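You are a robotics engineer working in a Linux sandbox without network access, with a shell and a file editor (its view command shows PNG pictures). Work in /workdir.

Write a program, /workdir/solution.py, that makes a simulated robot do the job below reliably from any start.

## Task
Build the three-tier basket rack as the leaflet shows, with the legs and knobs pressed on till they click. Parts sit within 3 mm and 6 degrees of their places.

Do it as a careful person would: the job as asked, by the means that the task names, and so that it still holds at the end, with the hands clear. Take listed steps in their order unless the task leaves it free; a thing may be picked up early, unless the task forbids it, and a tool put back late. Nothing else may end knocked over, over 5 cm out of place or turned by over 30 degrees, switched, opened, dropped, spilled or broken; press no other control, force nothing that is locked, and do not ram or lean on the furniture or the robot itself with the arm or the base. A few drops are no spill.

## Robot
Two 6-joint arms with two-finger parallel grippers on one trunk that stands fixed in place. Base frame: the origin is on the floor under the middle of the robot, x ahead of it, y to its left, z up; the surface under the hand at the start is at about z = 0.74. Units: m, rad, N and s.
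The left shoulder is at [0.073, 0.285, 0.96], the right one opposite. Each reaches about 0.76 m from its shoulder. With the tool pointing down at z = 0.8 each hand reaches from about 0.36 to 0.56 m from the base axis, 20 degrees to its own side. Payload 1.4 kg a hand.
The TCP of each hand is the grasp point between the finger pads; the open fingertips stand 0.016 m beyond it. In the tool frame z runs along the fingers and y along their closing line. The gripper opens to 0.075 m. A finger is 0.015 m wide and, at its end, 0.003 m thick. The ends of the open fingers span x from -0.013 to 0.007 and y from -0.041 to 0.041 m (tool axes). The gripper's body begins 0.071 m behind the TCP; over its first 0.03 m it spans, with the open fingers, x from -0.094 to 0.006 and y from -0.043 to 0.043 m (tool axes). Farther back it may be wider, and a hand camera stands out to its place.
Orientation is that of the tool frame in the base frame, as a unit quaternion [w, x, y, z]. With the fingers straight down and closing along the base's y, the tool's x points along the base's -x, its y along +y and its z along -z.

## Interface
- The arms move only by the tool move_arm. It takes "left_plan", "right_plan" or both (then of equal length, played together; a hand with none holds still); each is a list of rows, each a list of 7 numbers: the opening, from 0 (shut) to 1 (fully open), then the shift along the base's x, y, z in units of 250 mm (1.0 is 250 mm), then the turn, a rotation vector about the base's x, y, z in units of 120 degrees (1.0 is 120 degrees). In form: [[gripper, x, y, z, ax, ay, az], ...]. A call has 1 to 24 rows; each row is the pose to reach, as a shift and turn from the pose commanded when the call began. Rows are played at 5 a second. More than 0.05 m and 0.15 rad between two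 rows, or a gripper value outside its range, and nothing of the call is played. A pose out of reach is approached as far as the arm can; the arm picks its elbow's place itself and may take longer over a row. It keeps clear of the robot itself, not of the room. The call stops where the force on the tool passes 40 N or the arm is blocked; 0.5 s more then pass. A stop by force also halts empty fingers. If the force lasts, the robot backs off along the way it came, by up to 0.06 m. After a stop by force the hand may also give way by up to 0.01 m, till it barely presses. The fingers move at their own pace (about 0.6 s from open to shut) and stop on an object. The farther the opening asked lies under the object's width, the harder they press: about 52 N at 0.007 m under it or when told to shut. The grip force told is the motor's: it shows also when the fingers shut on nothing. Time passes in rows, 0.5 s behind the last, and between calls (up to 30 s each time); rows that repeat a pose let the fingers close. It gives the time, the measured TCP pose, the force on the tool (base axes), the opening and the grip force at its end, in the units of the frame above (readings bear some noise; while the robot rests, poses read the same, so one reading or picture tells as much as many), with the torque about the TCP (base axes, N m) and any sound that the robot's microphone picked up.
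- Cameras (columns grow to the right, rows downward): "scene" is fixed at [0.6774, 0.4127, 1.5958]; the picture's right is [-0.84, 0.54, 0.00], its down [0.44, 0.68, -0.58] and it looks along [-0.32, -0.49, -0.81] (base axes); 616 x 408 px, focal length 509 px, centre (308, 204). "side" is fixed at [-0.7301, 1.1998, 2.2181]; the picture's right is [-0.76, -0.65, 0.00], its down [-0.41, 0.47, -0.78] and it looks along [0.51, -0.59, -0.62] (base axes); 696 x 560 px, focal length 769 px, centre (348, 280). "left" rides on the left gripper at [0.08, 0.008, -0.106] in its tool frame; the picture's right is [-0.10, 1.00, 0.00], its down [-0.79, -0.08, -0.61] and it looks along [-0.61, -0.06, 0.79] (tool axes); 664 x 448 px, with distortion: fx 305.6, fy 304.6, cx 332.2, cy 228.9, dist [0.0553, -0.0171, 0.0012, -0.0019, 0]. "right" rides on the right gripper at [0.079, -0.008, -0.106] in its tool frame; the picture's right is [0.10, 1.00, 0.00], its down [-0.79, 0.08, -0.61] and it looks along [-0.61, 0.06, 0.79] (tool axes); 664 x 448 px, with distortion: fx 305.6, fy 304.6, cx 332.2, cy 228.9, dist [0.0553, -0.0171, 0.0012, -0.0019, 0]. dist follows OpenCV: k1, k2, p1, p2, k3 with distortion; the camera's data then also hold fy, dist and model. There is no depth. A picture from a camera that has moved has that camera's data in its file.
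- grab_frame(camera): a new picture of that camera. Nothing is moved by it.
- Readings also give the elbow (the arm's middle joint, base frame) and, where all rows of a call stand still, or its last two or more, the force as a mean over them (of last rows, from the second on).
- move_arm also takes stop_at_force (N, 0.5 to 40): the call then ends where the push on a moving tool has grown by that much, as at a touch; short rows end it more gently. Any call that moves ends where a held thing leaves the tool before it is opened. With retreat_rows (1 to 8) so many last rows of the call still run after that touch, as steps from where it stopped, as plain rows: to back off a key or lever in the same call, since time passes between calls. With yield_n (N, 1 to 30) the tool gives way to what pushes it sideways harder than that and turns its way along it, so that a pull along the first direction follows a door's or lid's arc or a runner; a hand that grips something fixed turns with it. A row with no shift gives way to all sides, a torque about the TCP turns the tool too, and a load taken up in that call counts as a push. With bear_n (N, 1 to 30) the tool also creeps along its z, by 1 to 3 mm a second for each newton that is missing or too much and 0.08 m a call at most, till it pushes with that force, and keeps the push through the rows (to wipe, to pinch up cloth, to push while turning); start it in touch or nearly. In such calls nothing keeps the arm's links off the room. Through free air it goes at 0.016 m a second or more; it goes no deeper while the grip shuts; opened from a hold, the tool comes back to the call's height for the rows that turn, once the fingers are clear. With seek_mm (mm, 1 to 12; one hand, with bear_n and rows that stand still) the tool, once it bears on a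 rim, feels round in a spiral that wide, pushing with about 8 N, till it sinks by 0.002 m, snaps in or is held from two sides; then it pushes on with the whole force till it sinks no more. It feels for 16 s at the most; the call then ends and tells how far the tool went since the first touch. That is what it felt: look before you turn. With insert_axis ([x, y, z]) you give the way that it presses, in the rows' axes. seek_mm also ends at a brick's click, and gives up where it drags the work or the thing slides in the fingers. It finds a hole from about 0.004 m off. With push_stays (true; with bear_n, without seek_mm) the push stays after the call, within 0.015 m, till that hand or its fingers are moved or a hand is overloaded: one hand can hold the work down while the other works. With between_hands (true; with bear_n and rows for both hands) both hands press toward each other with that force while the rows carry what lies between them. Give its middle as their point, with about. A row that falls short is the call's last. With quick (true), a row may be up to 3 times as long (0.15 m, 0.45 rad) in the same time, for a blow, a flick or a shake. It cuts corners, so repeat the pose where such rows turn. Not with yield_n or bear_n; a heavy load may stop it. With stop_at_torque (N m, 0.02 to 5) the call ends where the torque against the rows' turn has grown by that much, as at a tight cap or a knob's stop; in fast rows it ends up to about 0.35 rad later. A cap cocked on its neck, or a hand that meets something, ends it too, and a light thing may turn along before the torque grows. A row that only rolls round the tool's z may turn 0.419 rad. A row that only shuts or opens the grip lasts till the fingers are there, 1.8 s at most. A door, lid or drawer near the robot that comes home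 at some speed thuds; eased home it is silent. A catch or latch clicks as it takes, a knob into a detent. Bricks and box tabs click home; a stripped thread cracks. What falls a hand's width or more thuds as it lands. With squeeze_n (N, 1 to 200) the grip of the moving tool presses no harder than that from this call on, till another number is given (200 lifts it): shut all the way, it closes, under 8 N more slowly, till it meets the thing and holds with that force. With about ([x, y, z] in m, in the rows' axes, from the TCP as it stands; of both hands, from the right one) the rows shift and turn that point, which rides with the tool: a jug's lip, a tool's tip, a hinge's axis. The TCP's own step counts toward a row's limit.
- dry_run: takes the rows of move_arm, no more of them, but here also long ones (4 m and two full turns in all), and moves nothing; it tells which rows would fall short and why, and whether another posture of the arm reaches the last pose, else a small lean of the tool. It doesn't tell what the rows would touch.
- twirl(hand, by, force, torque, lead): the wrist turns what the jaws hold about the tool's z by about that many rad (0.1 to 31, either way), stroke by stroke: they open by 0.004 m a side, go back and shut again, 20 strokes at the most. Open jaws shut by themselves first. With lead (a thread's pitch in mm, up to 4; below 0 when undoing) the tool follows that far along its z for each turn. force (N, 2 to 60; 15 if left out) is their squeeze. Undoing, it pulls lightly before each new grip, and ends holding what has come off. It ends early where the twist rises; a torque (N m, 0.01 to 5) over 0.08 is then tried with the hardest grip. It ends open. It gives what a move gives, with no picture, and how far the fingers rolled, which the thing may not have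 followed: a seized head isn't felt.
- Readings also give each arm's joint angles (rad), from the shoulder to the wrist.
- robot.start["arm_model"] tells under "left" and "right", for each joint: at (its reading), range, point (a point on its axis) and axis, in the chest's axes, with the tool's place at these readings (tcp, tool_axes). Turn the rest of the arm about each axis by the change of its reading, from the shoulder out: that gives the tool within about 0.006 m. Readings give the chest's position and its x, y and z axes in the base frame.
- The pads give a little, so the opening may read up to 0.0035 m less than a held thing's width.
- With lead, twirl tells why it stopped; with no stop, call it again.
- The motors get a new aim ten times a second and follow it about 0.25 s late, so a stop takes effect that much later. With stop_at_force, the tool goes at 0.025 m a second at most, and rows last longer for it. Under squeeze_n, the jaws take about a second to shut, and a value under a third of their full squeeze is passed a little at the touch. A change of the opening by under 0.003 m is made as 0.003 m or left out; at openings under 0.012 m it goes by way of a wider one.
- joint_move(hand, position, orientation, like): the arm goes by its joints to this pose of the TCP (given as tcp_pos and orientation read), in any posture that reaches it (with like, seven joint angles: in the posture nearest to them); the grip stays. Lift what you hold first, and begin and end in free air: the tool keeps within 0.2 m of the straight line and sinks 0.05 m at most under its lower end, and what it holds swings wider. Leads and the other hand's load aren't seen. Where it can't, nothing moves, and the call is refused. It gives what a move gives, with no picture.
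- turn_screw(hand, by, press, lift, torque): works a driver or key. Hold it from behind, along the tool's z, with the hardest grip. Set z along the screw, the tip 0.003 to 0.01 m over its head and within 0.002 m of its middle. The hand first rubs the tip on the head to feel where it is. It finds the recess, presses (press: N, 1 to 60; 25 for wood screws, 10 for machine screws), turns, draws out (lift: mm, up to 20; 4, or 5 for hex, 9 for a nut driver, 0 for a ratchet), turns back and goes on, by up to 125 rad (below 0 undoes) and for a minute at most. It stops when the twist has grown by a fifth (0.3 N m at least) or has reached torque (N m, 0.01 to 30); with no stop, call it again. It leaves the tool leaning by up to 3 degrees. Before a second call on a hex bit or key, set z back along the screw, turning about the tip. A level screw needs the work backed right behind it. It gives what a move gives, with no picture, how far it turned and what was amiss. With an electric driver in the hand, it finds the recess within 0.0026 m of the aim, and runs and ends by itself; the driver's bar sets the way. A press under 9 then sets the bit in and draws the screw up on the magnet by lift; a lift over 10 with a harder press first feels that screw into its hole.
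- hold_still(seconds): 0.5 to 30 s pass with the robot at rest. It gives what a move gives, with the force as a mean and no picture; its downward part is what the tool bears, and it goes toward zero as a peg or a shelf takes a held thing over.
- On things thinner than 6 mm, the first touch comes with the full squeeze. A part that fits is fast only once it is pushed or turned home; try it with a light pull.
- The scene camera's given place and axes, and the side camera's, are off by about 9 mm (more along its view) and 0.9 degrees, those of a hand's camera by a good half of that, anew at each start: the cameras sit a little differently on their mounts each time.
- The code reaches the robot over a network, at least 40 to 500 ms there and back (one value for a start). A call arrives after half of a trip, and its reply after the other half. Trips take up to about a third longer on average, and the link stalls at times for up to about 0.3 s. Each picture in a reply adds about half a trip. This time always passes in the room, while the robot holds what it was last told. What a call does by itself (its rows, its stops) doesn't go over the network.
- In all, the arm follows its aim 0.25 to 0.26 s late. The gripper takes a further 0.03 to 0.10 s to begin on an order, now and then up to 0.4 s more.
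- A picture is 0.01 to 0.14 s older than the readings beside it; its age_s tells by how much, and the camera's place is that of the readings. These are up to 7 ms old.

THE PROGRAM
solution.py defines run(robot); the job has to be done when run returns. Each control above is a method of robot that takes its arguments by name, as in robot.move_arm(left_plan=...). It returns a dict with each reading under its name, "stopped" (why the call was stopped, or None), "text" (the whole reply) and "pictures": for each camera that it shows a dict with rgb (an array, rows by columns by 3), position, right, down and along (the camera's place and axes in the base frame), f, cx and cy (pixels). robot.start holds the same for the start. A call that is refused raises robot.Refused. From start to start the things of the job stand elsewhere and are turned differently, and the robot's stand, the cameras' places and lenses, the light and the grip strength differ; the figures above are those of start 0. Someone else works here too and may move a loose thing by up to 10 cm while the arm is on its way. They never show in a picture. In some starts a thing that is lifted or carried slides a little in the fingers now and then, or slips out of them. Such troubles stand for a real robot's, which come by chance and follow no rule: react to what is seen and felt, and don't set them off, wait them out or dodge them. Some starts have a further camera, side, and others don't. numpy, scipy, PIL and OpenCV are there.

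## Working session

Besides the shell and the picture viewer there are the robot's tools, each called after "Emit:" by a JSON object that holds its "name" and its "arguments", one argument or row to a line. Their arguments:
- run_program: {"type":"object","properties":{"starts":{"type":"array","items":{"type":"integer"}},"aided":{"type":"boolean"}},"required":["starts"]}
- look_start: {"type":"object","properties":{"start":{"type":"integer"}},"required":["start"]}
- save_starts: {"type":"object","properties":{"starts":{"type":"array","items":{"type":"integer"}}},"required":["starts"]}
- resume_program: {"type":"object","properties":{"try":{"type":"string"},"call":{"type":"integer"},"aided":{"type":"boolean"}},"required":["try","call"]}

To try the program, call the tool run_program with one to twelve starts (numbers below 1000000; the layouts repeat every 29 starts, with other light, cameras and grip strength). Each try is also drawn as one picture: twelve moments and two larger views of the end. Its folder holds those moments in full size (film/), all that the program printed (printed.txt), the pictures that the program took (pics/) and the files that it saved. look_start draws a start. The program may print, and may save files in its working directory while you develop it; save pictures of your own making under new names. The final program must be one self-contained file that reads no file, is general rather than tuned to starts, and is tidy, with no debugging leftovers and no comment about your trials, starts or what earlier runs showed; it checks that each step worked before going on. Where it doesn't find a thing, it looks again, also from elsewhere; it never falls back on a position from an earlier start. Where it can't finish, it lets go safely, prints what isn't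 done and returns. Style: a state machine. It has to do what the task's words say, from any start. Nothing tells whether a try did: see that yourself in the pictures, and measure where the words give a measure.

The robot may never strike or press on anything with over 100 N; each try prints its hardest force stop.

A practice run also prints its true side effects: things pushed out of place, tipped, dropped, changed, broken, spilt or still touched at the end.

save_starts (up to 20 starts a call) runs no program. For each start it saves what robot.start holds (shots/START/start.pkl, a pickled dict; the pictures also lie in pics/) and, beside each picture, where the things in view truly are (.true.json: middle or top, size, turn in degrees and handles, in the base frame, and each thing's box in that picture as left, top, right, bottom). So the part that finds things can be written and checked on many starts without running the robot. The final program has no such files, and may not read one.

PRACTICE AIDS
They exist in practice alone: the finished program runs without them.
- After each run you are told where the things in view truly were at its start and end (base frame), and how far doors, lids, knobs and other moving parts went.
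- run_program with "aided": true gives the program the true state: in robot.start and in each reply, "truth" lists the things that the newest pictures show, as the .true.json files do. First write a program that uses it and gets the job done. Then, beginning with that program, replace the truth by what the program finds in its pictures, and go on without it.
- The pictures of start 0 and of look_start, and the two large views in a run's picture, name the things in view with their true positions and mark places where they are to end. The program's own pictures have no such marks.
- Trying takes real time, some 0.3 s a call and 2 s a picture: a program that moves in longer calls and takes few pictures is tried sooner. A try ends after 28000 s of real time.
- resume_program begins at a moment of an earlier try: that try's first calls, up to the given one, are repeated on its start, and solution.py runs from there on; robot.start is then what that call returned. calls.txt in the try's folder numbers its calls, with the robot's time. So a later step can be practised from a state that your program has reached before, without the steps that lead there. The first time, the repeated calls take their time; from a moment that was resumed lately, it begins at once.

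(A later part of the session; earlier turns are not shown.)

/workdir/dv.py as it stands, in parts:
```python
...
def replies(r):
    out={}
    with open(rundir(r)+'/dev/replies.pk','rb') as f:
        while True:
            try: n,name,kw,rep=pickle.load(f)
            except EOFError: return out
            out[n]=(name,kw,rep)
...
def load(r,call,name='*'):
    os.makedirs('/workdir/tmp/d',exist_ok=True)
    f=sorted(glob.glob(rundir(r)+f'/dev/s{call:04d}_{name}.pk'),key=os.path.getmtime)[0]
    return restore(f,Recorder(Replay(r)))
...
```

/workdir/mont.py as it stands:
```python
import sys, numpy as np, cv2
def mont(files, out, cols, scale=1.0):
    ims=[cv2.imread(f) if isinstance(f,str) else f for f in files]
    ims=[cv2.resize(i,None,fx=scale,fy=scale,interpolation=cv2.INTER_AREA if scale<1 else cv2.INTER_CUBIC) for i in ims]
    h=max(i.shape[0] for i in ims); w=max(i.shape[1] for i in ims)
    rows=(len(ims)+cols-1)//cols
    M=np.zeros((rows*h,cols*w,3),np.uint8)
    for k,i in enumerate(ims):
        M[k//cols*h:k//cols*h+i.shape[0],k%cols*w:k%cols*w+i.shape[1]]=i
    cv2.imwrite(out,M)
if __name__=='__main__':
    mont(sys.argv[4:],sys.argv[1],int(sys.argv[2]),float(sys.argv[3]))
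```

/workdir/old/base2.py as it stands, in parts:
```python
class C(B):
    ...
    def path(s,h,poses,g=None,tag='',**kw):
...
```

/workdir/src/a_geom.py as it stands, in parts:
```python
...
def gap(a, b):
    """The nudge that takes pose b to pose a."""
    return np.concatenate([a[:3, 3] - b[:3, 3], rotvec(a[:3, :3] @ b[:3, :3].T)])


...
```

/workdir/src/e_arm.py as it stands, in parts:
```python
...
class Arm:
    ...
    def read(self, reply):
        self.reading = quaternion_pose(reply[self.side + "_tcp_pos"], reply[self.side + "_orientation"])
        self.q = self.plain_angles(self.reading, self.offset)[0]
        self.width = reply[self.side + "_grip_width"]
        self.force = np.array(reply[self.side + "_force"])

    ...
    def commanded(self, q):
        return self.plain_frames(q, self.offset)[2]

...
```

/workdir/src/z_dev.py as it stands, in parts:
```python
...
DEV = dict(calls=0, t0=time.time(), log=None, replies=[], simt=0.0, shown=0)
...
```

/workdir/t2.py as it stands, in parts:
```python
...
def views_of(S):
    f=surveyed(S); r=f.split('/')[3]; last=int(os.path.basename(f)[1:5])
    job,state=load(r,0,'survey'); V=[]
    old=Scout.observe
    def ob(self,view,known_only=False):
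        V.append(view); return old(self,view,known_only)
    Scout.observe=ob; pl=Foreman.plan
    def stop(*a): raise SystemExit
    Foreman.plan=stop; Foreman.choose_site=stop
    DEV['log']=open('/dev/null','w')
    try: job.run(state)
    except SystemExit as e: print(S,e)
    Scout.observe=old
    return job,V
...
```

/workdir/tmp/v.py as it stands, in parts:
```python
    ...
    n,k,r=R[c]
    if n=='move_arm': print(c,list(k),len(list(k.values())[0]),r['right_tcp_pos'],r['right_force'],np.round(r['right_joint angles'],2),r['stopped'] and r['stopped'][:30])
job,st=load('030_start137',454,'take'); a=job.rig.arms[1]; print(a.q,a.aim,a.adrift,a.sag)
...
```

```bash
cd /workdir; cat dv.py; grep -n "stopped\|sag" runs/030_start137/log.txt | head -80
```

```text
import pickle,glob,time,os,sys
for f in sorted(glob.glob('/workdir/src/[a-w]_*.py'))+['/workdir/src/z_dev.py']: exec(compile(open(f).read(),f,'exec'))
sys.path.insert(0,'/workdir')
from mont import mont
def rundir(r): return sorted(glob.glob(f'/workdir/runs/{r}*'),key=len)[0]
def replies(r):
    out={}
    with open(rundir(r)+'/dev/replies.pk','rb') as f:
        while True:
            try: n,name,kw,rep=pickle.load(f)
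            except EOFError: return out
            out[n]=(name,kw,rep)
class Replay:
    def __init__(s,r):
        s.rep=replies(r); s.start=pickle.load(open(rundir(r)+'/dev/start.pk','rb')); s.Refused=Exception
    def __getattr__(s,name):
        def call(**kw):
            if DEV['calls'] not in s.rep: raise SystemExit('replay over')
            n,k,rep=s.rep[DEV['calls']]
            if n!=name or (name=='grab_frame' and k!=kw): raise SystemExit(f'replay diverged at {DEV["calls"]}: {n} vs {name}')
            return dict(rep,pictures={c:dict(p,rgb=cv2.imdecode(p['rgb'],1)) for c,p in rep['pictures'].items()})
        return call
def load(r,call,name='*'):
    os.makedirs('/workdir/tmp/d',exist_ok=True)
    f=sorted(glob.glob(rundir(r)+f'/dev/s{call:04d}_{name}.pk'),key=os.path.getmtime)[0]
    return restore(f,Recorder(Replay(r)))
def scatter(pts,xr,yr,title='',size=(330,230)):
    im=np.full((size[1],size[0],3),255,np.uint8); P=lambda x,y:(int((x-xr[0])/(xr[1]-xr[0])*size[0]),int((yr[1]-y)/(yr[1]-yr[0])*size[1]))
    for y in np.linspace(*yr,7)[1:-1]: cv2.line(im,P(xr[0],y),P(xr[1],y),(225,225,225),1); cv2.putText(im,f'{y:.3g}',P(xr[0],y),0,.35,(0,0,0),1)
    for x in np.linspace(*xr,5)[1:-1]: cv2.putText(im,f'{x:.2g}',(P(x,0)[0],size[1]-3),0,.35,(0,0,0),1)
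    C=dict(r=(0,0,255),b=(255,0,0),g=(0,160,0),y=(0,200,220),k=(0,0,0))
    for x,y,c,m in pts: cv2.drawMarker(im,P(x,y),C[c],cv2.MARKER_DIAMOND if m else cv2.MARKER_TILTED_CROSS,6,1)
    cv2.putText(im,title,(40,12),0,.4,(0,0,0),1); cv2.rectangle(im,(0,0),(size[0]-1,size[1]-1),(0,0,0),1); return im
def pic(r,call,R={}):
    if r not in R: R.clear(); R[r]=replies(r)
    return cv2.imdecode(list(R[r][call][2]['pictures'].values())[0]['rgb'],1)[...,::-1].copy()
def topmap(job,extra=(),k=5):
    W=job.world; h=np.logical_and.accumulate(W.unknown,2).sum(2)
    im=np.full(h.shape+(3,),255,np.uint8); im[W.cleanness<=0]=(200,230,255); im[h>0]=np.stack([200-h*9]*3,-1)[h>0]
    im=cv2.resize(im[::-1,::-1],None,fx=k,fy=k,interpolation=cv2.INTER_NEAREST)
    P=lambda p:np.stack([(BENCH_HIGH[1]-p[...,1])/CELL*k+k/2,(BENCH_HIGH[0]-p[...,0])/CELL*k+k/2],-1).astype(np.int32)
    C=dict(green=(0,160,0),yellow=(0,200,230),red=(0,0,220),blue=(255,0,0),white=(255,0,255),black=(0,0,0),wood=(40,90,150))
    for b in W.bodies(): cv2.polylines(im,[cv2.convexHull(P(apply(b.world(),b.shape.corners)))],True,C[b.colour],1)
    cv2.polylines(im,[cv2.convexHull(P(apply(job.foreman.site.world(),BASKET.shape.corners)))],True,(255,255,0),1)
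    for a in W.arms: cv2.circle(im,tuple(int(v) for v in P(a.foot)),int(.6/CELL*k),(200,200,0),1)
    cv2.line(im,tuple(int(v) for v in P(np.array([W.near,1]))),tuple(int(v) for v in P(np.array([W.near,-1]))),(0,128,0),1)
    for p in extra: cv2.circle(im,tuple(int(v) for v in P(np.asarray(p))),2,(0,0,255),-1)
    return im
import re
def events(pat,runs):
    out=[]
    for d in sorted(glob.glob(f'/workdir/runs/{runs}')):
        for l in open(d+'/log.txt'):
            if re.search(pat,l): out.append((os.path.basename(d),int(l[1:].split()[0]),l.strip()))
    return out
_RC={}
class CachedReplay(Replay):
    def __init__(s,r):
        if r not in _RC: _RC.clear(); _RC[r]=Replay(r)
        s.__dict__.update(_RC[r].__dict__)
def rerun(r,call,quiet=True):
    """run again the state that was active at this call; returns job, last view, exception"""
    fs=[f for f in sorted(glob.glob(rundir(r)+'/dev/s[0-9]*.pk'),key=lambda f:(os.path.basename(f)[:5],os.path.getmtime(f))) if int(os.path.basename(f)[1:5])<call]
    job,state=restore(fs[-1],Recorder(CachedReplay(r))); views=[]; look=job.rig.look
    def spy(arm):
        v=look(arm); v.fixed=v.world(); views.append(v); return v
    job.rig.look=spy; import io; DEV['log']=io.StringIO() if quiet else None; err=None
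    try: state()
    except (Trouble,SystemExit) as e: err=e
    job.text=DEV['log'].getvalue() if quiet else ''; DEV['log']=None
    return job,views,err
def crop(v,bodies,centre,others=(),half=60,size=200,text=''):
    u=v.project(apply(inv(v.world()),centre)); s=size/2/half
    M=np.array([[s,0,size/2-s*u[0]],[0,s,size/2-s*u[1]]]); im=cv2.warpAffine(v.rgb[...,::-1].astype(np.uint8),M,(size,size),flags=cv2.INTER_CUBIC)
    for b in bodies:
        for p in v.outline(b,list(others))[1][::2]: cv2.circle(im,tuple(int(x*16) for x in M@[*p,1]),9,(255,0,255),-1,cv2.LINE_AA,4)
    cv2.putText(im,text,(2,11),0,.38,(0,0,255),1,cv2.LINE_AA); return im
def sheet(ims,cols=6,path='/workdir/tmp/a.png'):
    ims=list(ims)+[np.zeros_like(ims[0])]*(-len(ims)%cols)
    cv2.imwrite(path,np.vstack([np.hstack(ims[k:k+cols]) for k in range(0,len(ims),cols)]))
12:[34 101s 23c]   sag [ 0.43  4.77  3.36 -0.09  1.27 -0.39] miss [-1.08 -0.17 -1.68]
25:[46 126s 27c]   sag [ 4.19  2.77 -2.31  3.59  3.19  4.74] miss [0.24 1.1  0.2 ]
38:[58 152s 29c]   sag [-0.37  2.64 -1.43 -2.37  0.09 -4.82] miss [1.85 0.2  0.38]
51:[72 178s 31c]   sag [-0.76  7.36  2.17 -9.93 -5.83  1.09] miss [ 0.89  1.67 -2.75]
63:[85 207s 35c]   sag [-1.22  6.19  1.12 -3.03  1.51  1.14] miss [ 0.94 -0.3  -1.93]
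70:[91 220s 36c]   sag [ 0.16  5.12 -4.29  4.55  3.78  2.46] miss [ 0.74 -0.07 -0.19]
93:[110 267s 42c]   sag [ 0.2   4.03  6.93  1.73  1.11 -0.21] miss [-2.4   1.32 -2.92]
96:[112 271s 42c]   sag [-0.19  5.89  4.16  2.85 -0.01  1.3 ] miss [-1.95  1.13 -2.9 ]
100:[114 275s 42c]   sag [ 0.37  2.06  6.41 -5.95 -0.13 -0.29] miss [-0.14  0.33  1.35]
104:[116 278s 42c]   sag [-1.36  4.5  -1.63  9.23 -0.44  0.98] miss [-0.12 -0.68 -0.7 ]
123:[131 318s 48c]   sag [-0.14 -0.99  2.65  6.44 -1.87 -0.76] miss [-1.54 -0.41  0.04]
126:[133 322s 49c]   sag [0.83 5.07 0.49 4.46 3.23 0.18] miss [-1.09 -0.6  -1.39]
130:[135 325s 49c]   sag [ 1.11  2.38 -0.15  5.65  4.61  1.32] miss [-0.17 -0.21  0.45]
149:[150 367s 53c]   sag [-2.22  7.26 -0.78  7.47  0.35 -1.04] miss [-1.86  0.3  -2.9 ]
152:[152 370s 54c]   sag [ 0.2   4.62 -1.88  6.89 -1.44 -1.53] miss [-0.16  0.67 -1.01]
156:[154 373s 54c]   sag [1.4  3.55 1.28 4.51 3.22 1.02] miss [-0.47  0.81 -0.62]
176:[171 422s 59c]   sag [ 1.17  6.56  0.    2.53  2.74 -0.98] miss [-0.49 -0.49 -1.72]
179:[173 426s 59c]   sag [0.13 7.48 0.82 4.69 5.46 1.68] miss [-0.39 -1.6  -2.79]
183:[175 429s 59c]   sag [-2.18  5.09 -1.15  9.37  2.66  0.09] miss [ 0.37 -1.18 -0.44]
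187:[177 432s 60c]   sag [ 0.13  7.27 -0.53  6.35  4.03 -0.27] miss [-0.36  0.04 -0.89]
207:[193 473s 64c]   sag [  1.29   8.03   2.32   5.36 -10.57   5.18] miss [ 0.51  2.62 -4.23]
210:[196 478s 65c]   sag [ -1.48  13.43   2.65   0.26 -10.3    4.37] miss [-0.08 -1.59 -2.38]
213:[199 484s 65c]   sag [ -2.87   5.99   9.73  -4.58 -11.74   1.31] miss [-0.82 -2.   -0.71]
216:[201 487s 65c]   sag [-1.78 13.19 11.66 -4.34 -9.63  1.13] miss [-1.16 -0.28 -4.59]
219:[203 490s 65c]   sag [-0.51  7.11  9.16  1.58 -9.78  1.52] miss [-0.45  0.61  1.24]
236:[218 525s 68c]   sag [ 2.44  7.83 -5.38  7.04  2.75  1.04] miss [-0.27  0.66 -1.02]
243:[226 540s 69c]   sag [ 2.52  3.75 -4.87  4.59  1.48  0.32] miss [0.04 1.16 0.71]
271:[256 616s 75c]   sag [-1.22 -1.55  1.97 -0.71 -0.08 -0.23] miss [ 0.58 -0.39  1.32]
274:[258 620s 76c]   sag [0.65 8.66 1.3  3.91 2.   0.9 ] miss [-0.58 -0.22 -3.31]
278:[260 623s 76c]   sag [ 1.24  8.51 -6.11  3.3   1.1  -3.39] miss [1.33 0.78 0.75]
282:[262 626s 76c]   sag [ 0.76  8.99 -3.52  5.38  1.74  0.19] miss [-0.28 -0.16 -0.77]
307:[290 695s 79c]   sag [ 1.89  5.67  4.91 -2.01  0.72 -2.3 ] miss [-0.45  0.71 -2.94]
311:[292 699s 80c]   sag [ 2.45  2.68  3.77 -3.33  4.12  0.88] miss [-0.15  0.8  -0.74]
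336:[317 763s 85c]   sag [ 0.9   4.43 -2.98  4.2   0.7   3.31] miss [ 0.11  0.46 -0.14]
339:[319 767s 85c]   sag [ 3.37  1.56  0.13  1.41  2.59 -2.03] miss [-0.15  0.71  0.06]
358:[334 803s 88c]   sag [-2.32  3.05 -0.92  0.44 -1.65 -2.66] miss [-0.27 -0.72 -0.44]
362:[336 807s 88c]   sag [-1.67  3.61  0.25  6.26 -0.14  4.9 ] miss [-1.53 -0.19 -0.56]
366:[338 810s 88c]   sag [-2.06  3.84  5.   -9.49 -0.86 -4.58] miss [ 0.4  -0.55 -1.63]
386:[354 845s 90c]   sag [ 1.37  9.09  3.6   4.77 10.79 -1.55] miss [-0.17 -1.51 -3.82]
389:[357 850s 91c]   sag [0.94 8.73 6.62 3.47 9.57 2.35] miss [-0.21  0.08 -0.66]
392:[360 856s 91c]   sag [ 2.1   7.37  6.89  4.38  6.81 -5.02] miss [-0.99  0.45 -0.3 ]
395:[362 859s 91c]   sag [ 2.42 10.51  6.3   6.14 10.43 -4.82] miss [-0.47 -0.27 -1.28]
398:[364 862s 91c]   sag [ 2.55 10.57  3.74  3.84 10.26 -3.97] miss [0.73 0.43 0.21]
415:[379 895s 94c]   sag [  3.42  -3.74 -12.56   6.33   3.5    0.46] miss [-0.26  1.05  6.36]
422:[385 910s 95c]   sag [  0.99   6.21 -13.85  11.11   1.54  -0.03] miss [0.35 0.52 2.07]
445:[403 950s 98c]   sag [ 1.24  3.7   3.02  0.27  4.4  -0.77] miss [ 0.32 -0.08 -1.38]
448:[405 954s 98c]   sag [ 1.8   6.39 -0.54 -0.36  3.36 -0.53] miss [ 0.91  0.63 -1.36]
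467:[420 990s 100c]   sag [ 1.67  6.52 -8.78  6.88  3.96 -0.61] miss [0.46 0.67 0.76]
470:[422 994s 101c]   sag [ 1.4   6.1  -6.15  5.48  2.1  -1.1 ] miss [0.27 0.7  0.15]
474:[424 997s 101c]   sag [ 2.28  5.7  -3.6   5.18  3.57  0.38] miss [-0.34  0.36 -0.7 ]
493:[439 1032s 103c]   sag [ 0.52  1.13 -5.41  4.22 -1.35 -0.96] miss [-0.06  0.56  2.19]
496:[441 1036s 104c]   sag [ 2.49  3.55 -2.86  4.32  4.59  2.29] miss [-0.22  0.48  0.24]
511:[450 1058s 105c]   TEXT stopped in row 13 (right hand): the force on the tool passed its limit at 40 N (the readings are from after the stop); the commanded pose is now the measured one
526:[462 1089s 109c]   sag [ 30.14 -47.73  94.37 -56.99  53.76  32.36] miss [ -8.53  -1.49 -10.86]
529:[464 1093s 109c]   sag [ 30.7  -57.7   83.04 -64.39  53.28  31.69] miss [-6.04  0.19 -2.89]
537:[468 1106s 110c]   sag [ 27.32   8.61  46.63 -50.72  50.37  26.22] miss [ -8.51  -2.81 -11.41]
549:[483 1142s 113c]   sag [ 1.07  3.31  4.23 -9.7   8.04 10.92] miss [ 0.86 -1.63 -0.23]
552:[485 1146s 113c]   sag [  2.39   3.74  11.08 -11.63   6.48   9.75] miss [ 1.12 -0.42 -2.92]
556:[487 1149s 113c]   sag [ 2.12  5.77  2.79 -4.86  8.69  6.4 ] miss [ 0.13 -0.73 -0.21]
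575:[502 1187s 115c]   sag [ 20.31 -30.16  86.28 -44.96  45.54  25.75] miss [ -8.38  -1.66 -11.65]
582:[505 1194s 116c]   sag [ 22.86 -28.66  86.39 -45.46  45.38  28.72] miss [ -8.57  -0.56 -12.17]
585:[507 1198s 117c]   sag [ 20.78 -26.63  84.29 -44.95  47.5   27.03] miss [ -8.57  -1.9  -12.23]
589:[509 1202s 117c]   sag [ 20.25 -28.21  85.55 -42.74  47.22  20.46] miss [-7.6  -2.54 -9.61]
593:[511 1206s 118c]   sag [ 20.56 -31.44  87.26 -46.51  46.71  21.19] miss [-6.21 -1.83 -7.78]
599:[515 1213s 119c]   sag [ 19.76 -30.65  85.24 -46.85  45.63  20.15] miss [-5.52 -1.95 -7.66]
603:[517 1216s 119c]   sag [ 21.18 -28.93  84.74 -49.17  45.49  21.36] miss [-5.01 -1.1  -7.94]
607:[519 1220s 120c]   sag [ 19.57 -28.27  84.25 -43.15  44.01  23.15] miss [-6.34 -2.18 -7.96]
613:[523 1227s 120c]   sag [ 19.18 -33.3   93.41 -49.77  41.33  17.43] miss [-6.5  -2.17 -8.19]
617:[525 1231s 121c]   sag [ 19.17 -29.87  85.44 -45.16  42.56  21.43] miss [-6.03 -2.09 -8.12]
621:[527 1234s 121c]   sag [ 22.25 -30.4   91.63 -50.62  45.32  25.41] miss [-6.15 -1.19 -9.21]
627:[531 1242s 122c]   sag [ 21.05 -33.71  88.21 -47.15  44.96  22.48] miss [-6.52 -2.29 -7.28]
631:[533 1246s 122c]   sag [ 22.01 -30.34  87.67 -46.06  44.57  22.06] miss [-6.55 -1.81 -8.88]
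635:[535 1250s 123c]   sag [ 22.11 -33.14  87.4  -47.53  43.82  21.9 ] miss [-6.   -1.65 -7.41]
641:[539 1257s 124c]   sag [ 19.81 -30.51  85.17 -44.38  45.26  18.76] miss [-5.78 -3.17 -8.18]
645:[541 1261s 124c]   sag [ 17.31 -30.71  86.17 -42.2   49.56  19.07] miss [-5.79 -4.38 -8.08]
649:[543 1264s 125c]   sag [ 17.82 -35.76  94.   -45.28  52.61  21.61] miss [-6.76 -3.78 -8.24]
658:[547 1274s 126c]   sag [ 18.42 -40.23  94.45 -48.82  44.29  21.58] miss [-6.61 -1.17 -7.53]
661:[549 1278s 127c]   sag [ 19.27 -30.66  84.84 -47.19  42.79  22.13] miss [-5.25 -0.16 -8.3 ]
665:[551 1282s 127c]   sag [ 17.12 -33.79  88.37 -44.34  45.92  21.96] miss [-6.37 -2.82 -7.82]
669:[553 1285s 128c]   sag [ 18.64 -33.59  90.73 -47.7   42.8   18.97] miss [-6.39 -1.49 -8.75]
```

```bash
cd /workdir; cat src/z_dev.py; cat src/h_world.py
```

```text
# ---------------------------------------------------------------- DEV
import pickle, gzip, os, time, sys, traceback, glob
np.set_printoptions(precision=2, suppress=True, linewidth=170)
S6 = np.array([1e3] * 3 + [57.3] * 3)
DEV = dict(calls=0, t0=time.time(), log=None, replies=[], simt=0.0, shown=0)


def log(*a):
    line = f"[{DEV['calls']} {DEV['simt']:.0f}s {time.process_time():.0f}c] " + " ".join(str(x) for x in a)
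    if DEV["log"]:
        DEV["log"].write(line + "\n"); DEV["log"].flush()
    else:
        print(line)


def describe(plan):
    def one(s):
        return f"{s.arm.side[0]} c{s.cost:.1f} at{s.tool[:3,3]*1e3//1} tilt{angle_between(-EZ,s.tool[:3,2])/DEG:.0f}"
    g = plan.take.grasp
    if isinstance(plan.take, Drag):
        return log("PLAN DRAG", plan.take.at.colour, one(plan.take), plan.take.shift * 1e3 // 1)
    if not plan.put:
        t = plan.take
        return log("PLAN RAKE", t.at.kind.name, t.at.middle()[:2] * 1e3 // 1, one(t), f"roll{t.q[5]/DEG:.0f} pull{np.linalg.norm(t.tools[2]-t.tools[1])*1e3:.0f} beyond{np.linalg.norm((apply(t.tool,EZ*.014)-t.at.middle())[:2])*1e3:.0f}")
    log("PLAN", plan.take.at.colour, plan.take.at.kind.name, one(plan.take), "->", "pass " + one(plan.give) + " " + one(plan.receive) + " ->" if plan.give else "",
        "SEAT" if plan.put.at.parent else "spot", one(plan.put), "grasp", g.tool[:3, 3] * 1e3 // 1, g.tool[:3, 2])


def drawn(v, bodies, s=1.5, others=()):
    im = cv2.resize(v.rgb[..., ::-1].astype(np.uint8), None, fx=s, fy=s, interpolation=cv2.INTER_CUBIC)
    for b in bodies:
        P, u, n, o = v.outline(b, list(bodies) + list(others))
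        for p, k in zip(u, o):
            cv2.circle(im, (int(((p[0] + .5) * s - .5) * 16), int(((p[1] + .5) * s - .5) * 16)), 11, (255, 0, 255) if k else (255, 255, 0), -1, cv2.LINE_AA, 4)
    return im


def show(view, bodies, others=()):
    if DEV.get("dir"):
        DEV["shown"] += 1
        cv2.imwrite(f"{DEV['dir']}/v{DEV['calls']:04d}_{DEV['shown']}.jpg", drawn(view, bodies, 1.5, others))


def constants():
    out = {"TRUNK": TRUNK, "PALM": PALM}
    for k in (BASKET, DIVIDER, LEG, KNOB, CUP, HOLDER):
        out["K" + k.name] = k; out["S" + k.name] = k.shape
    return out


class Saver(pickle.Pickler):
    def persistent_id(self, obj):
        if isinstance(obj, Recorder): return "robot"
        if isinstance(obj, type) and obj.__module__ == Node.__module__: return "T" + obj.__name__
        if isinstance(obj, Grasp):
            for k in (BASKET, DIVIDER, LEG, KNOB, CUP):
                if any(obj is g for g in k.grasps): return ("G", k.name, obj.tool.tobytes(), obj.width)
        if isinstance(obj, (Kind, Shape)):
            return next(n for n, c in constants().items() if c is obj)
        return None


class Loader(pickle.Unpickler):
    def persistent_load(self, pid):
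        if pid == "robot": return self.robot
        if isinstance(pid, tuple):
            tool = np.frombuffer(pid[2]).reshape(4, 4).copy()
            return next((g for g in constants()["K" + pid[1]].grasps if np.allclose(g.tool, tool, atol=1e-6)), Grasp(tool, pid[3], 0))
        if pid[0] == "T" and pid != "TRUNK": return globals()[pid[1:]]
        return constants()[pid]


def checkpoint(job, state):
    log("STATE", state.__name__)
    if DEV.get("dir"):
        field, job.world.field = job.world.field, None
        pairs, job.mover.planner.pairs = job.mover.planner.pairs, {}
        with gzip.open(f"{DEV['dir']}/s{DEV['calls']:04d}_{state.__name__}.pk", "wb", 1) as f:
            Saver(f).dump((job, state.__name__, RANDOM.bit_generator.state, DEV["calls"]))
        job.world.field, job.mover.planner.pairs = field, pairs


def restore(path, robot):
    loader = Loader(gzip.open(path)); loader.robot = robot
    job, name, RANDOM.bit_generator.state, DEV["calls"] = loader.load()
    for k, v in dict(dragged=0, stuck=[], reserved=[], costs={}, waiting=[]).items(): job.foreman.__dict__.setdefault(k, v)
    for p in job.world.bodies(): p.__dict__.setdefault('moves', 0)
    for s in sum(job.foreman.steps, []): s.__dict__.setdefault('drop', 0.0); s.__dict__.setdefault('guide', None if s.kind is BASKET else s.parent)
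    return job, getattr(job, name)


class Recorder:
    def __init__(self, robot):
        self.robot, self.start = robot, robot.start
        self.Refused = getattr(robot, "Refused", Exception)

    def __getattr__(self, name):
        def call(**kw):
            DEV["calls"] += 1
            reply = getattr(self.robot, name)(**kw)
            DEV["simt"] = reply.get("time", DEV["simt"])
            if DEV.get("dir"):
                with open(f"{DEV['dir']}/replies.pk", "ab") as f:
                    light = dict(reply, pictures={c: dict(p, rgb=cv2.imencode(".png", p["rgb"], [cv2.IMWRITE_PNG_COMPRESSION, 1])[1]) for c, p in (reply.get("pictures") or {}).items()})
                    pickle.dump((DEV["calls"], name, kw, light), f)
            if name != "grab_frame":
                odd = [l for l in reply["text"].split("\n") if l.strip() and not l.startswith(("left_", "right_", "time", "chest", "left joints", "right joints", "stops so far"))]
                if odd: log("  TEXT", " | ".join(odd)[:400])
            return reply
        return call


FORCE_DRAGS = True


def force_drags(stages):
    plain, stages = Foreman.plan, list(stages)

    def plan(self):
        k = next(k for k, step in enumerate(self.steps) if any(not seat.part for seat in step))
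        if k in stages:
            stages.remove(k)
            top = max((b for b in self.world.parts if b.built and b.kind is BASKET), key=lambda b: b.middle()[2])
            takes, here = self.takes(top), self.site.place
            for _ in range(40):
                shift = np.array([RANDOM.uniform(max(self.world.near + 0.082, 0.41), 0.47), RANDOM.uniform(-0.09, 0.05), here[2, 3]]) - here[:3, 3]
                drags = self.planner.drags(takes, shift, 0, []) if np.linalg.norm(shift) > 0.03 else []
                if drags:
                    self.dragged = 0
                    return Plan(drags[0])
            log("no forced drag", k, len(takes))
        return plain(self)
    Foreman.plan = plan


def run(robot):
    if FORCE_DRAGS and int(abs(robot.start["right_tcp_pos"][0]) * 1e4) % 2:
        force_drags(np.random.default_rng(int(abs(robot.start["right_tcp_pos"][1]) * 1e4)).choice(np.arange(1, 10), 4, False))
    os.makedirs("dev", exist_ok=True)
    DEV["dir"] = "dev"; DEV["log"] = open("log.txt", "w")
    rec = Recorder(robot)
    pickle.dump(robot.start, open("dev/start.pk", "wb"))
    global print
    say = print
    print = lambda *a: (log("PRINT", *a), say(*a))
    try:
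        if RESUME:
            job, state = restore(RESUME, rec)
            state = getattr(job, RESUME_STATE) if RESUME_STATE else state
        else:
            job = Job(rec); state = job.survey
        job.run(state)
    except SystemExit:
        pass
    except Exception:
        log(traceback.format_exc()); say(traceback.format_exc()[-600:])
    say("calls", DEV["calls"], "sim", DEV["simt"], "cpu", round(time.process_time()), "real", round(time.time() - DEV["t0"]))


# ---------------------------------------------------------------- what is known of the bench

CELL = 0.01
CELLS = np.stack(np.meshgrid(*(np.arange(low, high + CELL / 2, CELL) for low, high in zip(BENCH_LOW, BENCH_HIGH)),
                             TABLE + CELL * np.arange(19), indexing="ij"), -1)
FAR = 0.04
WALL = 0.015


class World:
    """The parts found so far, the bench's near and right edges (a wall stands just beyond the right one), and the space
    over the bench that no camera has yet seen to be empty."""

    def __init__(self, arms):
        self.arms = arms
        self.parts, self.ghosts = [], []
        self.unknown = np.ones(CELLS.shape[:3], bool)
        self.cleanness = np.zeros(CELLS.shape[:2])
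        self.near, self.right = 0.385, -0.48
        self.field = None

    def bodies(self):
        return [body for part in self.parts for body in [part] + part.contents]

    def standing(self):
        """The bodies that no hand holds."""
        return [body for body in self.bodies() if all(body is not arm.held for arm in self.arms)]

    def remove(self, part):
        for group in [self.parts] + [other.contents for other in self.parts]:
            if part in group:
                group.remove(part)

    def carve(self, view):
        """Whatever lies between the camera and the bench or a known part is empty."""
        bench, known = (view.likeness("bench") > 0).astype(np.uint8), np.zeros(view.open.shape, np.uint8)
        for body in self.standing():
            if body.middle()[2] < TABLE + 0.06:
                known |= cv2.dilate(view.silhouette(body.shape, body.world()), disc(3))
        plain = cv2.morphologyEx(bench | (view.likeness("yellow") > 0), cv2.MORPH_OPEN, disc(2))
        _, labels, stats, _ = cv2.connectedComponentsWithStats(plain | known)
        light = np.bincount(labels.ravel(), view.channels()[0].ravel()) / np.maximum(stats[:, 4], 1)
        plain &= ((stats[:, 4] > 0.05 * plain.size) | (light > -0.12))[labels]  # a dim island is the side of something else
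        plain = cv2.morphologyEx(plain | known, cv2.MORPH_CLOSE, disc(4))
        ok, at, _ = self.steeply_seen(view, CELLS[self.unknown])
        ok[ok] = plain[at] > 0
        self.unknown[self.unknown] = ~ok
        self.field = None
        ok, at, ranges = self.steeply_seen(view, CELLS[:, :, 0])
        to_dirt = cv2.distanceTransform(bench | known | (view.open == 0), cv2.DIST_L2, 3)[at] * ranges / view.focus[0]
        votes = np.where(to_dirt < 0.7 * CELL, -1.5, np.where(known[at], 0.2, 1)) * np.minimum(0.35 / ranges, 1) ** 2
        self.cleanness[ok] = np.clip(self.cleanness[ok] + votes, -1, 1.4)
        top = ndimage.binary_opening(~self.unknown[:, :, 0] & (self.cleanness > 0), np.ones((3, 3)))
        self.near = min([0.385] + list(CELLS[top.sum(1) > 14, 0, 0, 0] - CELL))
        self.right = min([-0.48] + list(CELLS[0, top.sum(0) > 6, 0, 1] - CELL))

    @staticmethod
    def steeply_seen(view, points):
        """Which points a picture shows from above, and their pixels and ranges."""
        eye = view.world()[:3, 3]
        pixels, ok = view.shown(apply(inv(view.world()), points))
        ranges = np.linalg.norm(points - eye, axis=-1)
        ok &= eye[2] - points[..., 2] > 0.35 * ranges
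        return ok, tuple(pixels[ok].round().astype(int).T[::-1]), ranges[ok]

    def foreign(self, points):
        """How far points lie from anything unknown that stands on the bench."""
        if self.field is None:
            solid = np.logical_and.accumulate(self.unknown, 2)
            solid[..., :2] &= solid[..., 2:3]
            solid = ndimage.binary_opening(solid, np.ones((2, 2, 1)))
            solid[(CELLS[..., 0] < self.near + 0.025) | (CELLS[..., 1] < self.right + 0.025)] = False
            padded = np.pad(solid, ((10, 10), (10, 10), (0, 10)))
            self.field = (ndimage.distance_transform_edt(~padded) - ndimage.distance_transform_edt(padded)) * CELL
        index = (points - CELLS[0, 0, 0]) / CELL + [10, 10, 0]
        return ndimage.map_coordinates(self.field, index.T, order=1, mode="nearest") - 0.4 * CELL

    @staticmethod
    def under(points):
        """The index of the bench's cell under each point."""
        index = np.clip(((points[..., :2] - BENCH_LOW) / CELL).round().astype(int), 0, np.array(CELLS.shape[:2]) - 1)
        return index[..., 0], index[..., 1]

    def bare(self, points):
        """Whether the bench has been seen under each point."""
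        return ~self.unknown[:, :, 0][self.under(points)]

    def clean(self, points):
        """Whether not even a thin thing, such as a cable, lies under each point."""
        return self.cleanness[self.under(points)] > 0

    def room(self, centres, radii, skip=(), other=None, far=FAR):
        """For each set of balls, how far it is from touching anything or the other balls, up to far."""
        sets = centres.reshape(-1, len(radii), 3)
        rooms = np.minimum((np.minimum(sets[..., 2] - TABLE, sets[..., 1] - self.right + WALL) - radii).min(1), far)
        clear = rooms > -5 * MM
        if clear.any():
            points, sizes = sets[clear].reshape(-1, 3), np.tile(radii, clear.sum())
            room = np.minimum(self.foreign(points) - sizes, np.repeat(rooms[clear], len(radii)))
            lows, highs = (np.ascontiguousarray(points.T) + sign * (sizes + np.maximum(room, 0)) for sign in (-1, 1))
            near = (lows[0] < TRUNK.high[0] + 5 * MM) & (sizes < 0.053)
            room[near] = np.minimum(room[near], TRUNK.distance(points[near]) - sizes[near] - 5 * MM)
            for body in self.standing() + self.ghosts:
                if body not in skip:
                    place = body.world()
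                    middle, half = apply(place, body.shape.middle), np.abs(place[:3, :3]) @ (body.shape.high - body.shape.low) / 2
                    near = np.flatnonzero(((lows < (middle + half)[:, None]) & (highs > (middle - half)[:, None])).all(0))
                    if len(near):
                        room[near] = np.minimum(room[near], body.shape.distance(apply(inv(place), points[near])) - sizes[near])
            if other:
                room = np.minimum(room, ball_room(points, *other, far + radii.max()) - sizes)
            rooms[clear] = room.reshape(-1, len(radii)).min(1)
        return rooms.reshape(centres.shape[:-2])


def ball_room(points, centres, radii, far=0.1):
    """How far each point lies outside all of these balls, up to far."""
    room, reach = np.full(len(points), far), far + radii[:, None]
    near = np.arange(len(points))
    for axis, (low, high) in enumerate(zip((centres - reach).min(0), (centres + reach).max(0))):
        near = near[(points[near, axis] > low) & (points[near, axis] < high)]
    for chunk in np.array_split(near, len(near) // 4000 + 1):
        room[chunk] = np.minimum((cdist(points[chunk], centres) - radii).min(1), far)
    return room
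```

```bash
cd /workdir; sed -n 500,530p runs/030_start137/log.txt | cut -c1-230; cat > tmp/t.py <<'E'
exec(open('dv.py').read())
R=replies('030_start137')
job,st=load('030_start137',448) if False else (None,None)
import glob
print([os.path.basename(f) for f in sorted(glob.glob('runs/030_start137/dev/s04[4-6]*'))])
for c in range(448,463):
    n,kw,rep=R[c]
    if n=='move_arm':
        k=list(kw)[0]; s=k.split('_')[0]
        print(c,k,len(kw[k]),np.array(kw[k][-1]), rep['stopped'], np.array(rep[s+'_joint angles']), np.array(rep[s+'_force']))
print(R[450][2]['text'])
E
python3 tmp/t.py
```

```text
[443 1039s 104c] down 0.0 [ 0.87  0.97  2.05  0.2  -0.29 -0.  ] [1.2 1.6 1.6]
[444 1042s 104c] nudged [ 0.25  1.01  1.44  0.27 -0.28 -0.  ] [-3.4 -2.8 -2.6]
[445 1042s 104c]   rack shown 0.34 score 0.89 edges 0.82 [array([ 0.14,  0.36, -0.  , -0.  ,  0.  ,  0.11]), array([-0.03, -0.09,  0.19,  0.04, -0.08, -0.01]), array([ 0.01, -0.  , -0.02,  0.08,  0.05,  0.  ])]
[445 1042s 104c] seen [ 0.24  0.67  1.71  0.37 -0.36 -0.  ]
[446 1045s 104c]   TEXT heard: snap
[446 1045s 104c] pressed 19 1 [ 0.1   0.6   0.66  0.08 -0.23 -0.  ]
[448 1048s 104c] STATE check
[448 1048s 104c] STATE decide
[448 1048s 105c] aside knob 4.306721449680473
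[448 1048s 105c] PLAN black knob r c1.0 at[ 599. -150.  762.] tilt9 ->  spot r c0.5 at[ 452. -248.  762.] tilt9 grasp [-1.  0. 22.] [-0.16  0.   -0.99]
[448 1048s 105c] STATE take
[450 1058s 105c]   TEXT stopped in row 13 (right hand): the force on the tool passed its limit at 40 N (the readings are from after the stop); the commanded pose is now the measured one
[452 1059s 105c] focus knob shown 1.00 score 0.10 edges 0.36 [ 2.85 -5.97 -0.    0.   -0.   -0.  ] [0.   0.   0.27 0.02 0.05 0.  ]
[452 1059s 106c] PRINT the knob can't be made out where it was
[452 1059s 106c] STATE recover
[452 1059s 106c] STATE decide
[452 1059s 106c] STATE search
[452 1059s 106c] missing [('knob', 'black')]
[454 1066s 107c] STATE decide
[454 1066s 108c] PLAN black knob r c0.8 at[ 603. -156.  760.] tilt27 ->  SEAT r c0.6 at[ 365. -144. 1005.] tilt27 grasp [-7.  0. 20.] [ 0.45  0.   -0.89]
[454 1066s 108c] STATE take
[457 1075s 108c] focus knob shown 0.63 score 0.92 edges 0.96 [-1.29  2.56  0.    0.    0.   -0.01] [ 0.   -0.   -1.06 -0.06 -0.04 -0.  ]
[457 1075s 108c] restance [-1.29  2.56  0.    0.    0.    0.  ]
[458 1078s 108c] at grasp [-5.43 -3.85 -2.34  0.12 -2.52 -1.42]
[459 1080s 108c] closed 20.8 21.6
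[460 1081s 108c] STATE put
[462 1089s 109c]   sag [ 30.14 -47.73  94.37 -56.99  53.76  32.36] miss [ -8.53  -1.49 -10.86]
[463 1089s 109c]   held knob shown 0.45 score 0.94 edges 0.91 [-0.46  0.02  0.17 -0.02 -2.12  0.  ]
[463 1089s 109c]   rack shown 0.62 score 0.91 edges 0.86 [array([ 0.71, -1.52,  0.  , -0.  ,  0.  , -0.22]), array([-0.18,  0.38, -0.38,  0.1 ,  0.02,  0.04]), array([-0.04, -0.02,  0.04,  0.02,  0.1 , -0.01])]
[464 1093s 109c]   sag [ 30.7  -57.7   83.04 -64.39  53.28  31.69] miss [-6.04  0.19 -2.89]
[465 1093s 109c]   held knob shown 0.48 score 0.99 edges 0.98 [-2.9   0.1   4.53 -0.13  1.33  0.03]
['s0448_check.pk', 's0448_decide.pk', 's0448_take.pk', 's0452_decide.pk', 's0452_recover.pk', 's0452_search.pk', 's0454_decide.pk', 's0454_take.pk', 's0460_put.pk', 's0466_decide.pk', 's0466_put.pk', 's0466_recover.pk']
448 right_plan 5 [ 0.5  -0.05 -0.07  0.21  0.01 -0.01  0.  ] None [ 0.84  0.34  0.    1.16  1.07  1.53 -0.04] [-0.9 -0.6 -3.6]
449 right_plan 22 [ 0.5   1.05 -0.73 -0.38  0.28  0.28 -0.84] None [0.15 0.92 0.   0.61 1.14 1.45 1.26] [-11.7  -2.1  -4.2]
450 right_plan 14 [ 0.5  -0.01  0.01 -0.65  0.05  0.21 -0.27] stopped in row 13 (right hand): the force on the tool passed its limit at 40 N (the readings are from after the stop); the commanded pose is now the measured one [0.14 1.33 0.   0.47 1.25 1.42 1.85] [3.  0.5 0.5]
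451 right_plan 2 [ 0.5   0.02  0.01  0.07 -0.   -0.01 -0.  ] None [0.14 1.3  0.   0.49 1.25 1.42 1.85] [-31.3  -4.1  -3.1]
453 right_plan 20 [ 1.   -0.09 -0.26  0.27  0.13 -0.31  0.3 ] None [-0.09  0.84  0.    1.36  0.5   0.93  1.04] [ 1.2  0.1 -0.8]
455 right_plan 15 [ 0.5   0.01  0.09 -0.15 -0.36 -0.4   0.74] None [ 0.12  0.92  0.    1.1   0.77  1.15 -0.73] [-7.  -0.5  0. ]
456 right_plan 12 [ 0.5   0.07  0.11 -0.13 -0.03 -0.05  0.11] None [ 0.19  1.03  0.    1.04  0.7   1.19 -0.93] [-9.3 -1.5  0.4]
458 right_plan 11 [ 0.5   0.02  0.09 -0.15  0.    0.    0.  ] None [ 0.22  1.12  0.    0.99  0.63  1.2  -0.89] [-6.8 -1.6  0.7]
459 right_plan 2 [0. 0. 0. 0. 0. 0. 0.] None [ 0.22  1.12  0.    0.99  0.63  1.2  -0.89] [-3.4 -1.4  1.2]
460 right_plan 3 [ 0.   -0.01 -0.01  0.13  0.   -0.03 -0.01] None [ 0.22  1.02  0.    1.14  0.54  1.21 -0.87] [ 7.2  0.7 -0.5]
461 right_plan 24 [ 0.   -0.96  0.04  0.99  0.05  0.03 -0.29] None [ 0.5  -0.08  0.    1.75  0.9   1.57 -0.03] [3.1 1.5 2.2]
462 right_plan 5 [ 0.   -0.    0.   -0.01 -0.01  0.01 -0.  ] None [ 0.5  -0.08  0.    1.75  0.9   1.58 -0.02] [-2.1 -1.4 -2.5]
time: 1058.2
left_tcp_pos: [0.2899, 0.3404, 1.0641]
left_orientation: [0.084, -0.086, 0.993, 0.009]
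left_force: [-0.4, -0.2, -0.2]
left_wrist_torque: [-0.02, -0.01, -0.04]
left_grip_width: 0.0748
left_finger_force: 0.0
left_joint angles: [-0.171, -0.08, 0.0, 1.546, 1.504, 1.574, 0.0]
left_elbow: [0.059, 0.3, 1.2228]
right_tcp_pos: [0.6044, -0.1531, 0.7939]
right_orientation: [-0.043, 0.75, 0.656, 0.076]
right_force: [3.0, 0.5, 0.5]
right_wrist_torque: [-0.06, 0.08, 0.03]
right_grip_width: 0.0375
right_finger_force: 0.1
right_joint angles: [0.143, 1.332, 0.0, 0.475, 1.253, 1.415, 1.854]
right_elbow: [0.334, -0.2612, 1.0229]
right joints allow a turn about the tool's z of: [0.175, 0.0]
chest position: [0.0, 0.0001, 0.96]
chest axes: [[1.0, 0.0, 0.0], [0.0, 1.0, 0.0], [0.0, 0.0, 1.0]]
stops so far: 1, the hardest at 40 N
stopped in row 13 (right hand): the force on the tool passed its limit at 40 N (the readings are from after the stop); the commanded pose is now the measured one
```

```bash
cd /workdir; cat > tmp/t.py <<'E'
exec(open('dv.py').read())
job,st=load('030_start137',448,'take')
arm=job.rig.arms[1]
print(arm.limits.T)
hear=job.rig.hear
def spy(reply):
    hear(reply)
    print(DEV['calls'],'q',arm.q*1,'aim',arm.aim*1,'gap',gap(arm.commanded(arm.q),arm.commanded(arm.aim))*1e3)
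job.rig.hear=spy
play=job.rig.play
def spy2(a,aims,opening=None):
    print('play',len(aims)); print(np.array(aims)[-9:]); play(a,aims,opening)
job.rig.play=spy2
np.set_printoptions(precision=3)
try: st()
except Trouble as e: print(e)
print(arm.aim)
R=replies('030_start137')
print(R[451][2]['text'][-500:])
print(np.array(R[450][1]['right_plan'])[:,1:4]*250)
E
python3 tmp/t.py
```

```text
[[-2.58 -1.54  0.11 -1.3  -1.54 -2.06]
 [ 3.02  2.06  2.81  1.78  1.54  2.06]]
play 35
[[ 0.149  1.312  0.206  1.517 -0.153  1.834]
 [ 0.149  1.332  0.198  1.524 -0.154  1.864]
 [ 0.154  1.336  0.19   1.531 -0.135  1.868]
 [ 0.142  1.293  0.22   1.498 -0.157  1.849]
 [ 0.152  1.328  0.196  1.525 -0.139  1.865]
 [ 0.144  1.301  0.215  1.504 -0.153  1.852]
 [ 0.15   1.32   0.201  1.519 -0.143  1.861]
 [ 0.146  1.308  0.209  1.51  -0.149  1.856]
 [ 0.147  1.312  0.207  1.513 -0.147  1.858]]
449 q [ 0.146  0.92   0.361  1.384 -0.125  1.264] aim [ 0.146  0.925  0.368  1.383 -0.134  1.269] gap [  1.022  -1.715   4.646  -7.984 -13.35   -0.007]
[450 1058s 1c]   TEXT stopped in row 13 (right hand): the force on the tool passed its limit at 40 N (the readings are from after the stop); the commanded pose is now the measured one
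450 q [ 0.144  1.331  0.235  1.494 -0.155  1.854] aim [ 0.146  1.308  0.209  1.51  -0.149  1.856] gap [ -5.49   -1.288 -18.656   0.905  32.881  -0.394]
451 q [ 0.145  1.302  0.248  1.489 -0.154  1.855] aim [ 0.147  1.312  0.207  1.513 -0.147  1.858] gap [-1.996 -0.387 -4.689  6.054  7.198  1.583]
[452 1059s 1c] focus knob shown 1.00 score 0.10 edges 0.36 [ 2.845 -5.972 -0.     0.    -0.    -0.002] [0.    0.    0.267 0.017 0.052 0.   ]
the knob can't be made out where it was
[ 0.145  1.298  0.251  1.483 -0.154  1.855]
[0.6072, -0.152, 0.8063]
right_orientation: [-0.037, 0.749, 0.657, 0.085]
right_force: [-31.3, -4.1, -3.1]
right_wrist_torque: [0.12, -0.24, 0.03]
right_grip_width: 0.0375
right_finger_force: 0.0
right_joint angles: [0.145, 1.299, 0.0, 0.494, 1.246, 1.417, 1.854]
right_elbow: [0.3311, -0.2601, 1.031]
right joints allow a turn about the tool's z of: [0.175, 0.0]
chest position: [0.0, 0.0001, 0.96]
chest axes: [[1.0, 0.0, 0.0], [0.0, 1.0, 0.0], [0.0, 0.0, 1.0]]
stops so far: 1, the hardest at 40 N
[[   2.573    2.266  -27.791]
 [   3.839    3.907  -55.941]
 [   3.723    4.905  -84.401]
 [   2.15     5.245 -113.108]
 [  -0.955    4.917 -141.985]
 [  -4.08     4.286 -162.251]
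 [  -5.666    3.914 -170.939]
 [  -6.16     3.709 -172.005]
 [   1.529    1.552 -154.803]
 [  -4.711    3.341 -168.903]
 [   0.182    1.968 -157.956]
 [  -3.285    2.962 -165.79 ]
 [  -1.188    2.374 -161.098]
 [  -1.881    2.572 -162.665]]
```

```bash
cd /workdir; cat > tmp/t.py <<'E'
exec(open('dv.py').read())
np.set_printoptions(precision=3)
R=replies('030_start137')
for call,name in ((452,'search'),(454,'take'),(460,'put')):
    job,st=load('030_start137',call,name)
    arm=job.rig.arms[1]
    hear=job.rig.hear
    def spy(reply):
        hear(reply)
        print(DEV['calls'],'q',arm.q*1,'aim',arm.aim*1,'gap',gap(arm.commanded(arm.q),arm.commanded(arm.aim))*1e3)
    job.rig.hear=spy
    DEV['log']=open('/dev/null','w')
    try: st()
    except (Trouble,SystemExit) as e: print(e)
for c in (453,455): print(R[c][2]['text'][-400:])
E
python3 tmp/t.py
```

```text
453 q [-0.095  0.838  1.126  0.737 -0.64   1.041] aim [-0.096  0.84   1.095  0.733 -0.669  1.056] gap [ -7.994  -1.884 -12.035 -28.515  26.289  -0.106]
455 q [ 0.12   0.919  0.859  1.005 -0.42  -0.731] aim [ 0.121  1.016  0.651  1.169 -0.426 -0.758] gap [ -6.89   -1.873  -4.437   6.905 -41.146 -26.401]
456 q [ 0.189  1.03   0.806  0.941 -0.382 -0.926] aim [ 0.184  1.114  0.591  1.108 -0.397 -0.95 ] gap [ -9.741  -0.681 -11.637  -1.484 -26.999 -20.669]
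458 q [ 0.22   1.124  0.752  0.875 -0.374 -0.888] aim [ 0.222  1.222  0.534  1.041 -0.389 -0.91 ] gap [ -6.326  -4.099  -3.144   2.597 -38.499 -25.723]
459 q [ 0.221  1.122  0.757  0.869 -0.373 -0.885] aim [ 0.222  1.222  0.534  1.041 -0.389 -0.91 ] gap [ -6.126  -3.899  -3.044   2.538 -40.96  -28.02 ]
460 q [ 0.22   1.024  0.9    0.782 -0.365 -0.87 ] aim [ 0.22   1.067  0.73   0.927 -0.373 -0.886] gap [-10.568  -3.682 -19.856   1.532 -12.361 -17.961]
461 q [ 0.497 -0.083  1.511  1.135 -0.004 -0.03 ] aim [ 0.464 -0.048  1.429  1.182 -0.057 -0.062] gap [ -8.385   0.136 -12.469 -24.241 -11.629 -23.144]
462 q [ 0.5   -0.08   1.51   1.14   0.006 -0.021] aim [ 0.47  -0.033  1.415  1.197 -0.047 -0.053] gap [ -8.76   -1.324 -11.447 -20.204 -21.59  -26.035]
464 q [ 0.504 -0.066  1.523  1.124  0.025 -0.002] aim [ 0.473 -0.009  1.44   1.189 -0.028 -0.034] gap [ -6.35    0.215  -3.534  -7.597 -48.189 -23.92 ]
466 q [ 0.533 -0.099  1.513  1.157  0.073  0.025] aim [ 0.503 -0.058  1.426  1.207  0.025 -0.002] gap [ -8.471  -1.003 -11.498 -19.405 -17.154 -19.335]
the knob has slid in the fingers
0.8]
right_wrist_torque: [-0.01, 0.0, 0.0]
right_grip_width: 0.0751
right_finger_force: 0.1
right_joint angles: [-0.094, 0.838, 0.0, 1.365, 0.497, 0.93, 1.042]
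right_elbow: [0.2749, -0.3197, 1.1372]
right joints allow a turn about the tool's z of: [0.873, -3.142]
chest position: [0.0, 0.0001, 0.96]
chest axes: [[1.0, 0.0, 0.0], [0.0, 1.0, 0.0], [0.0, 0.0, 1.0]]
stops so far: 1, the hardest at 40 N
0]
right_wrist_torque: [0.07, -0.05, -0.04]
right_grip_width: 0.0381
right_finger_force: 0.1
right_joint angles: [0.12, 0.92, 0.0, 1.096, 0.768, 1.154, -0.731]
right_elbow: [0.2881, -0.2721, 1.1199]
right joints allow a turn about the tool's z of: [2.793, -1.222]
chest position: [0.0, 0.0001, 0.96]
chest axes: [[1.0, 0.0, 0.0], [0.0, 1.0, 0.0], [0.0, 0.0, 1.0]]
stops so far: 1, the hardest at 40 N
```

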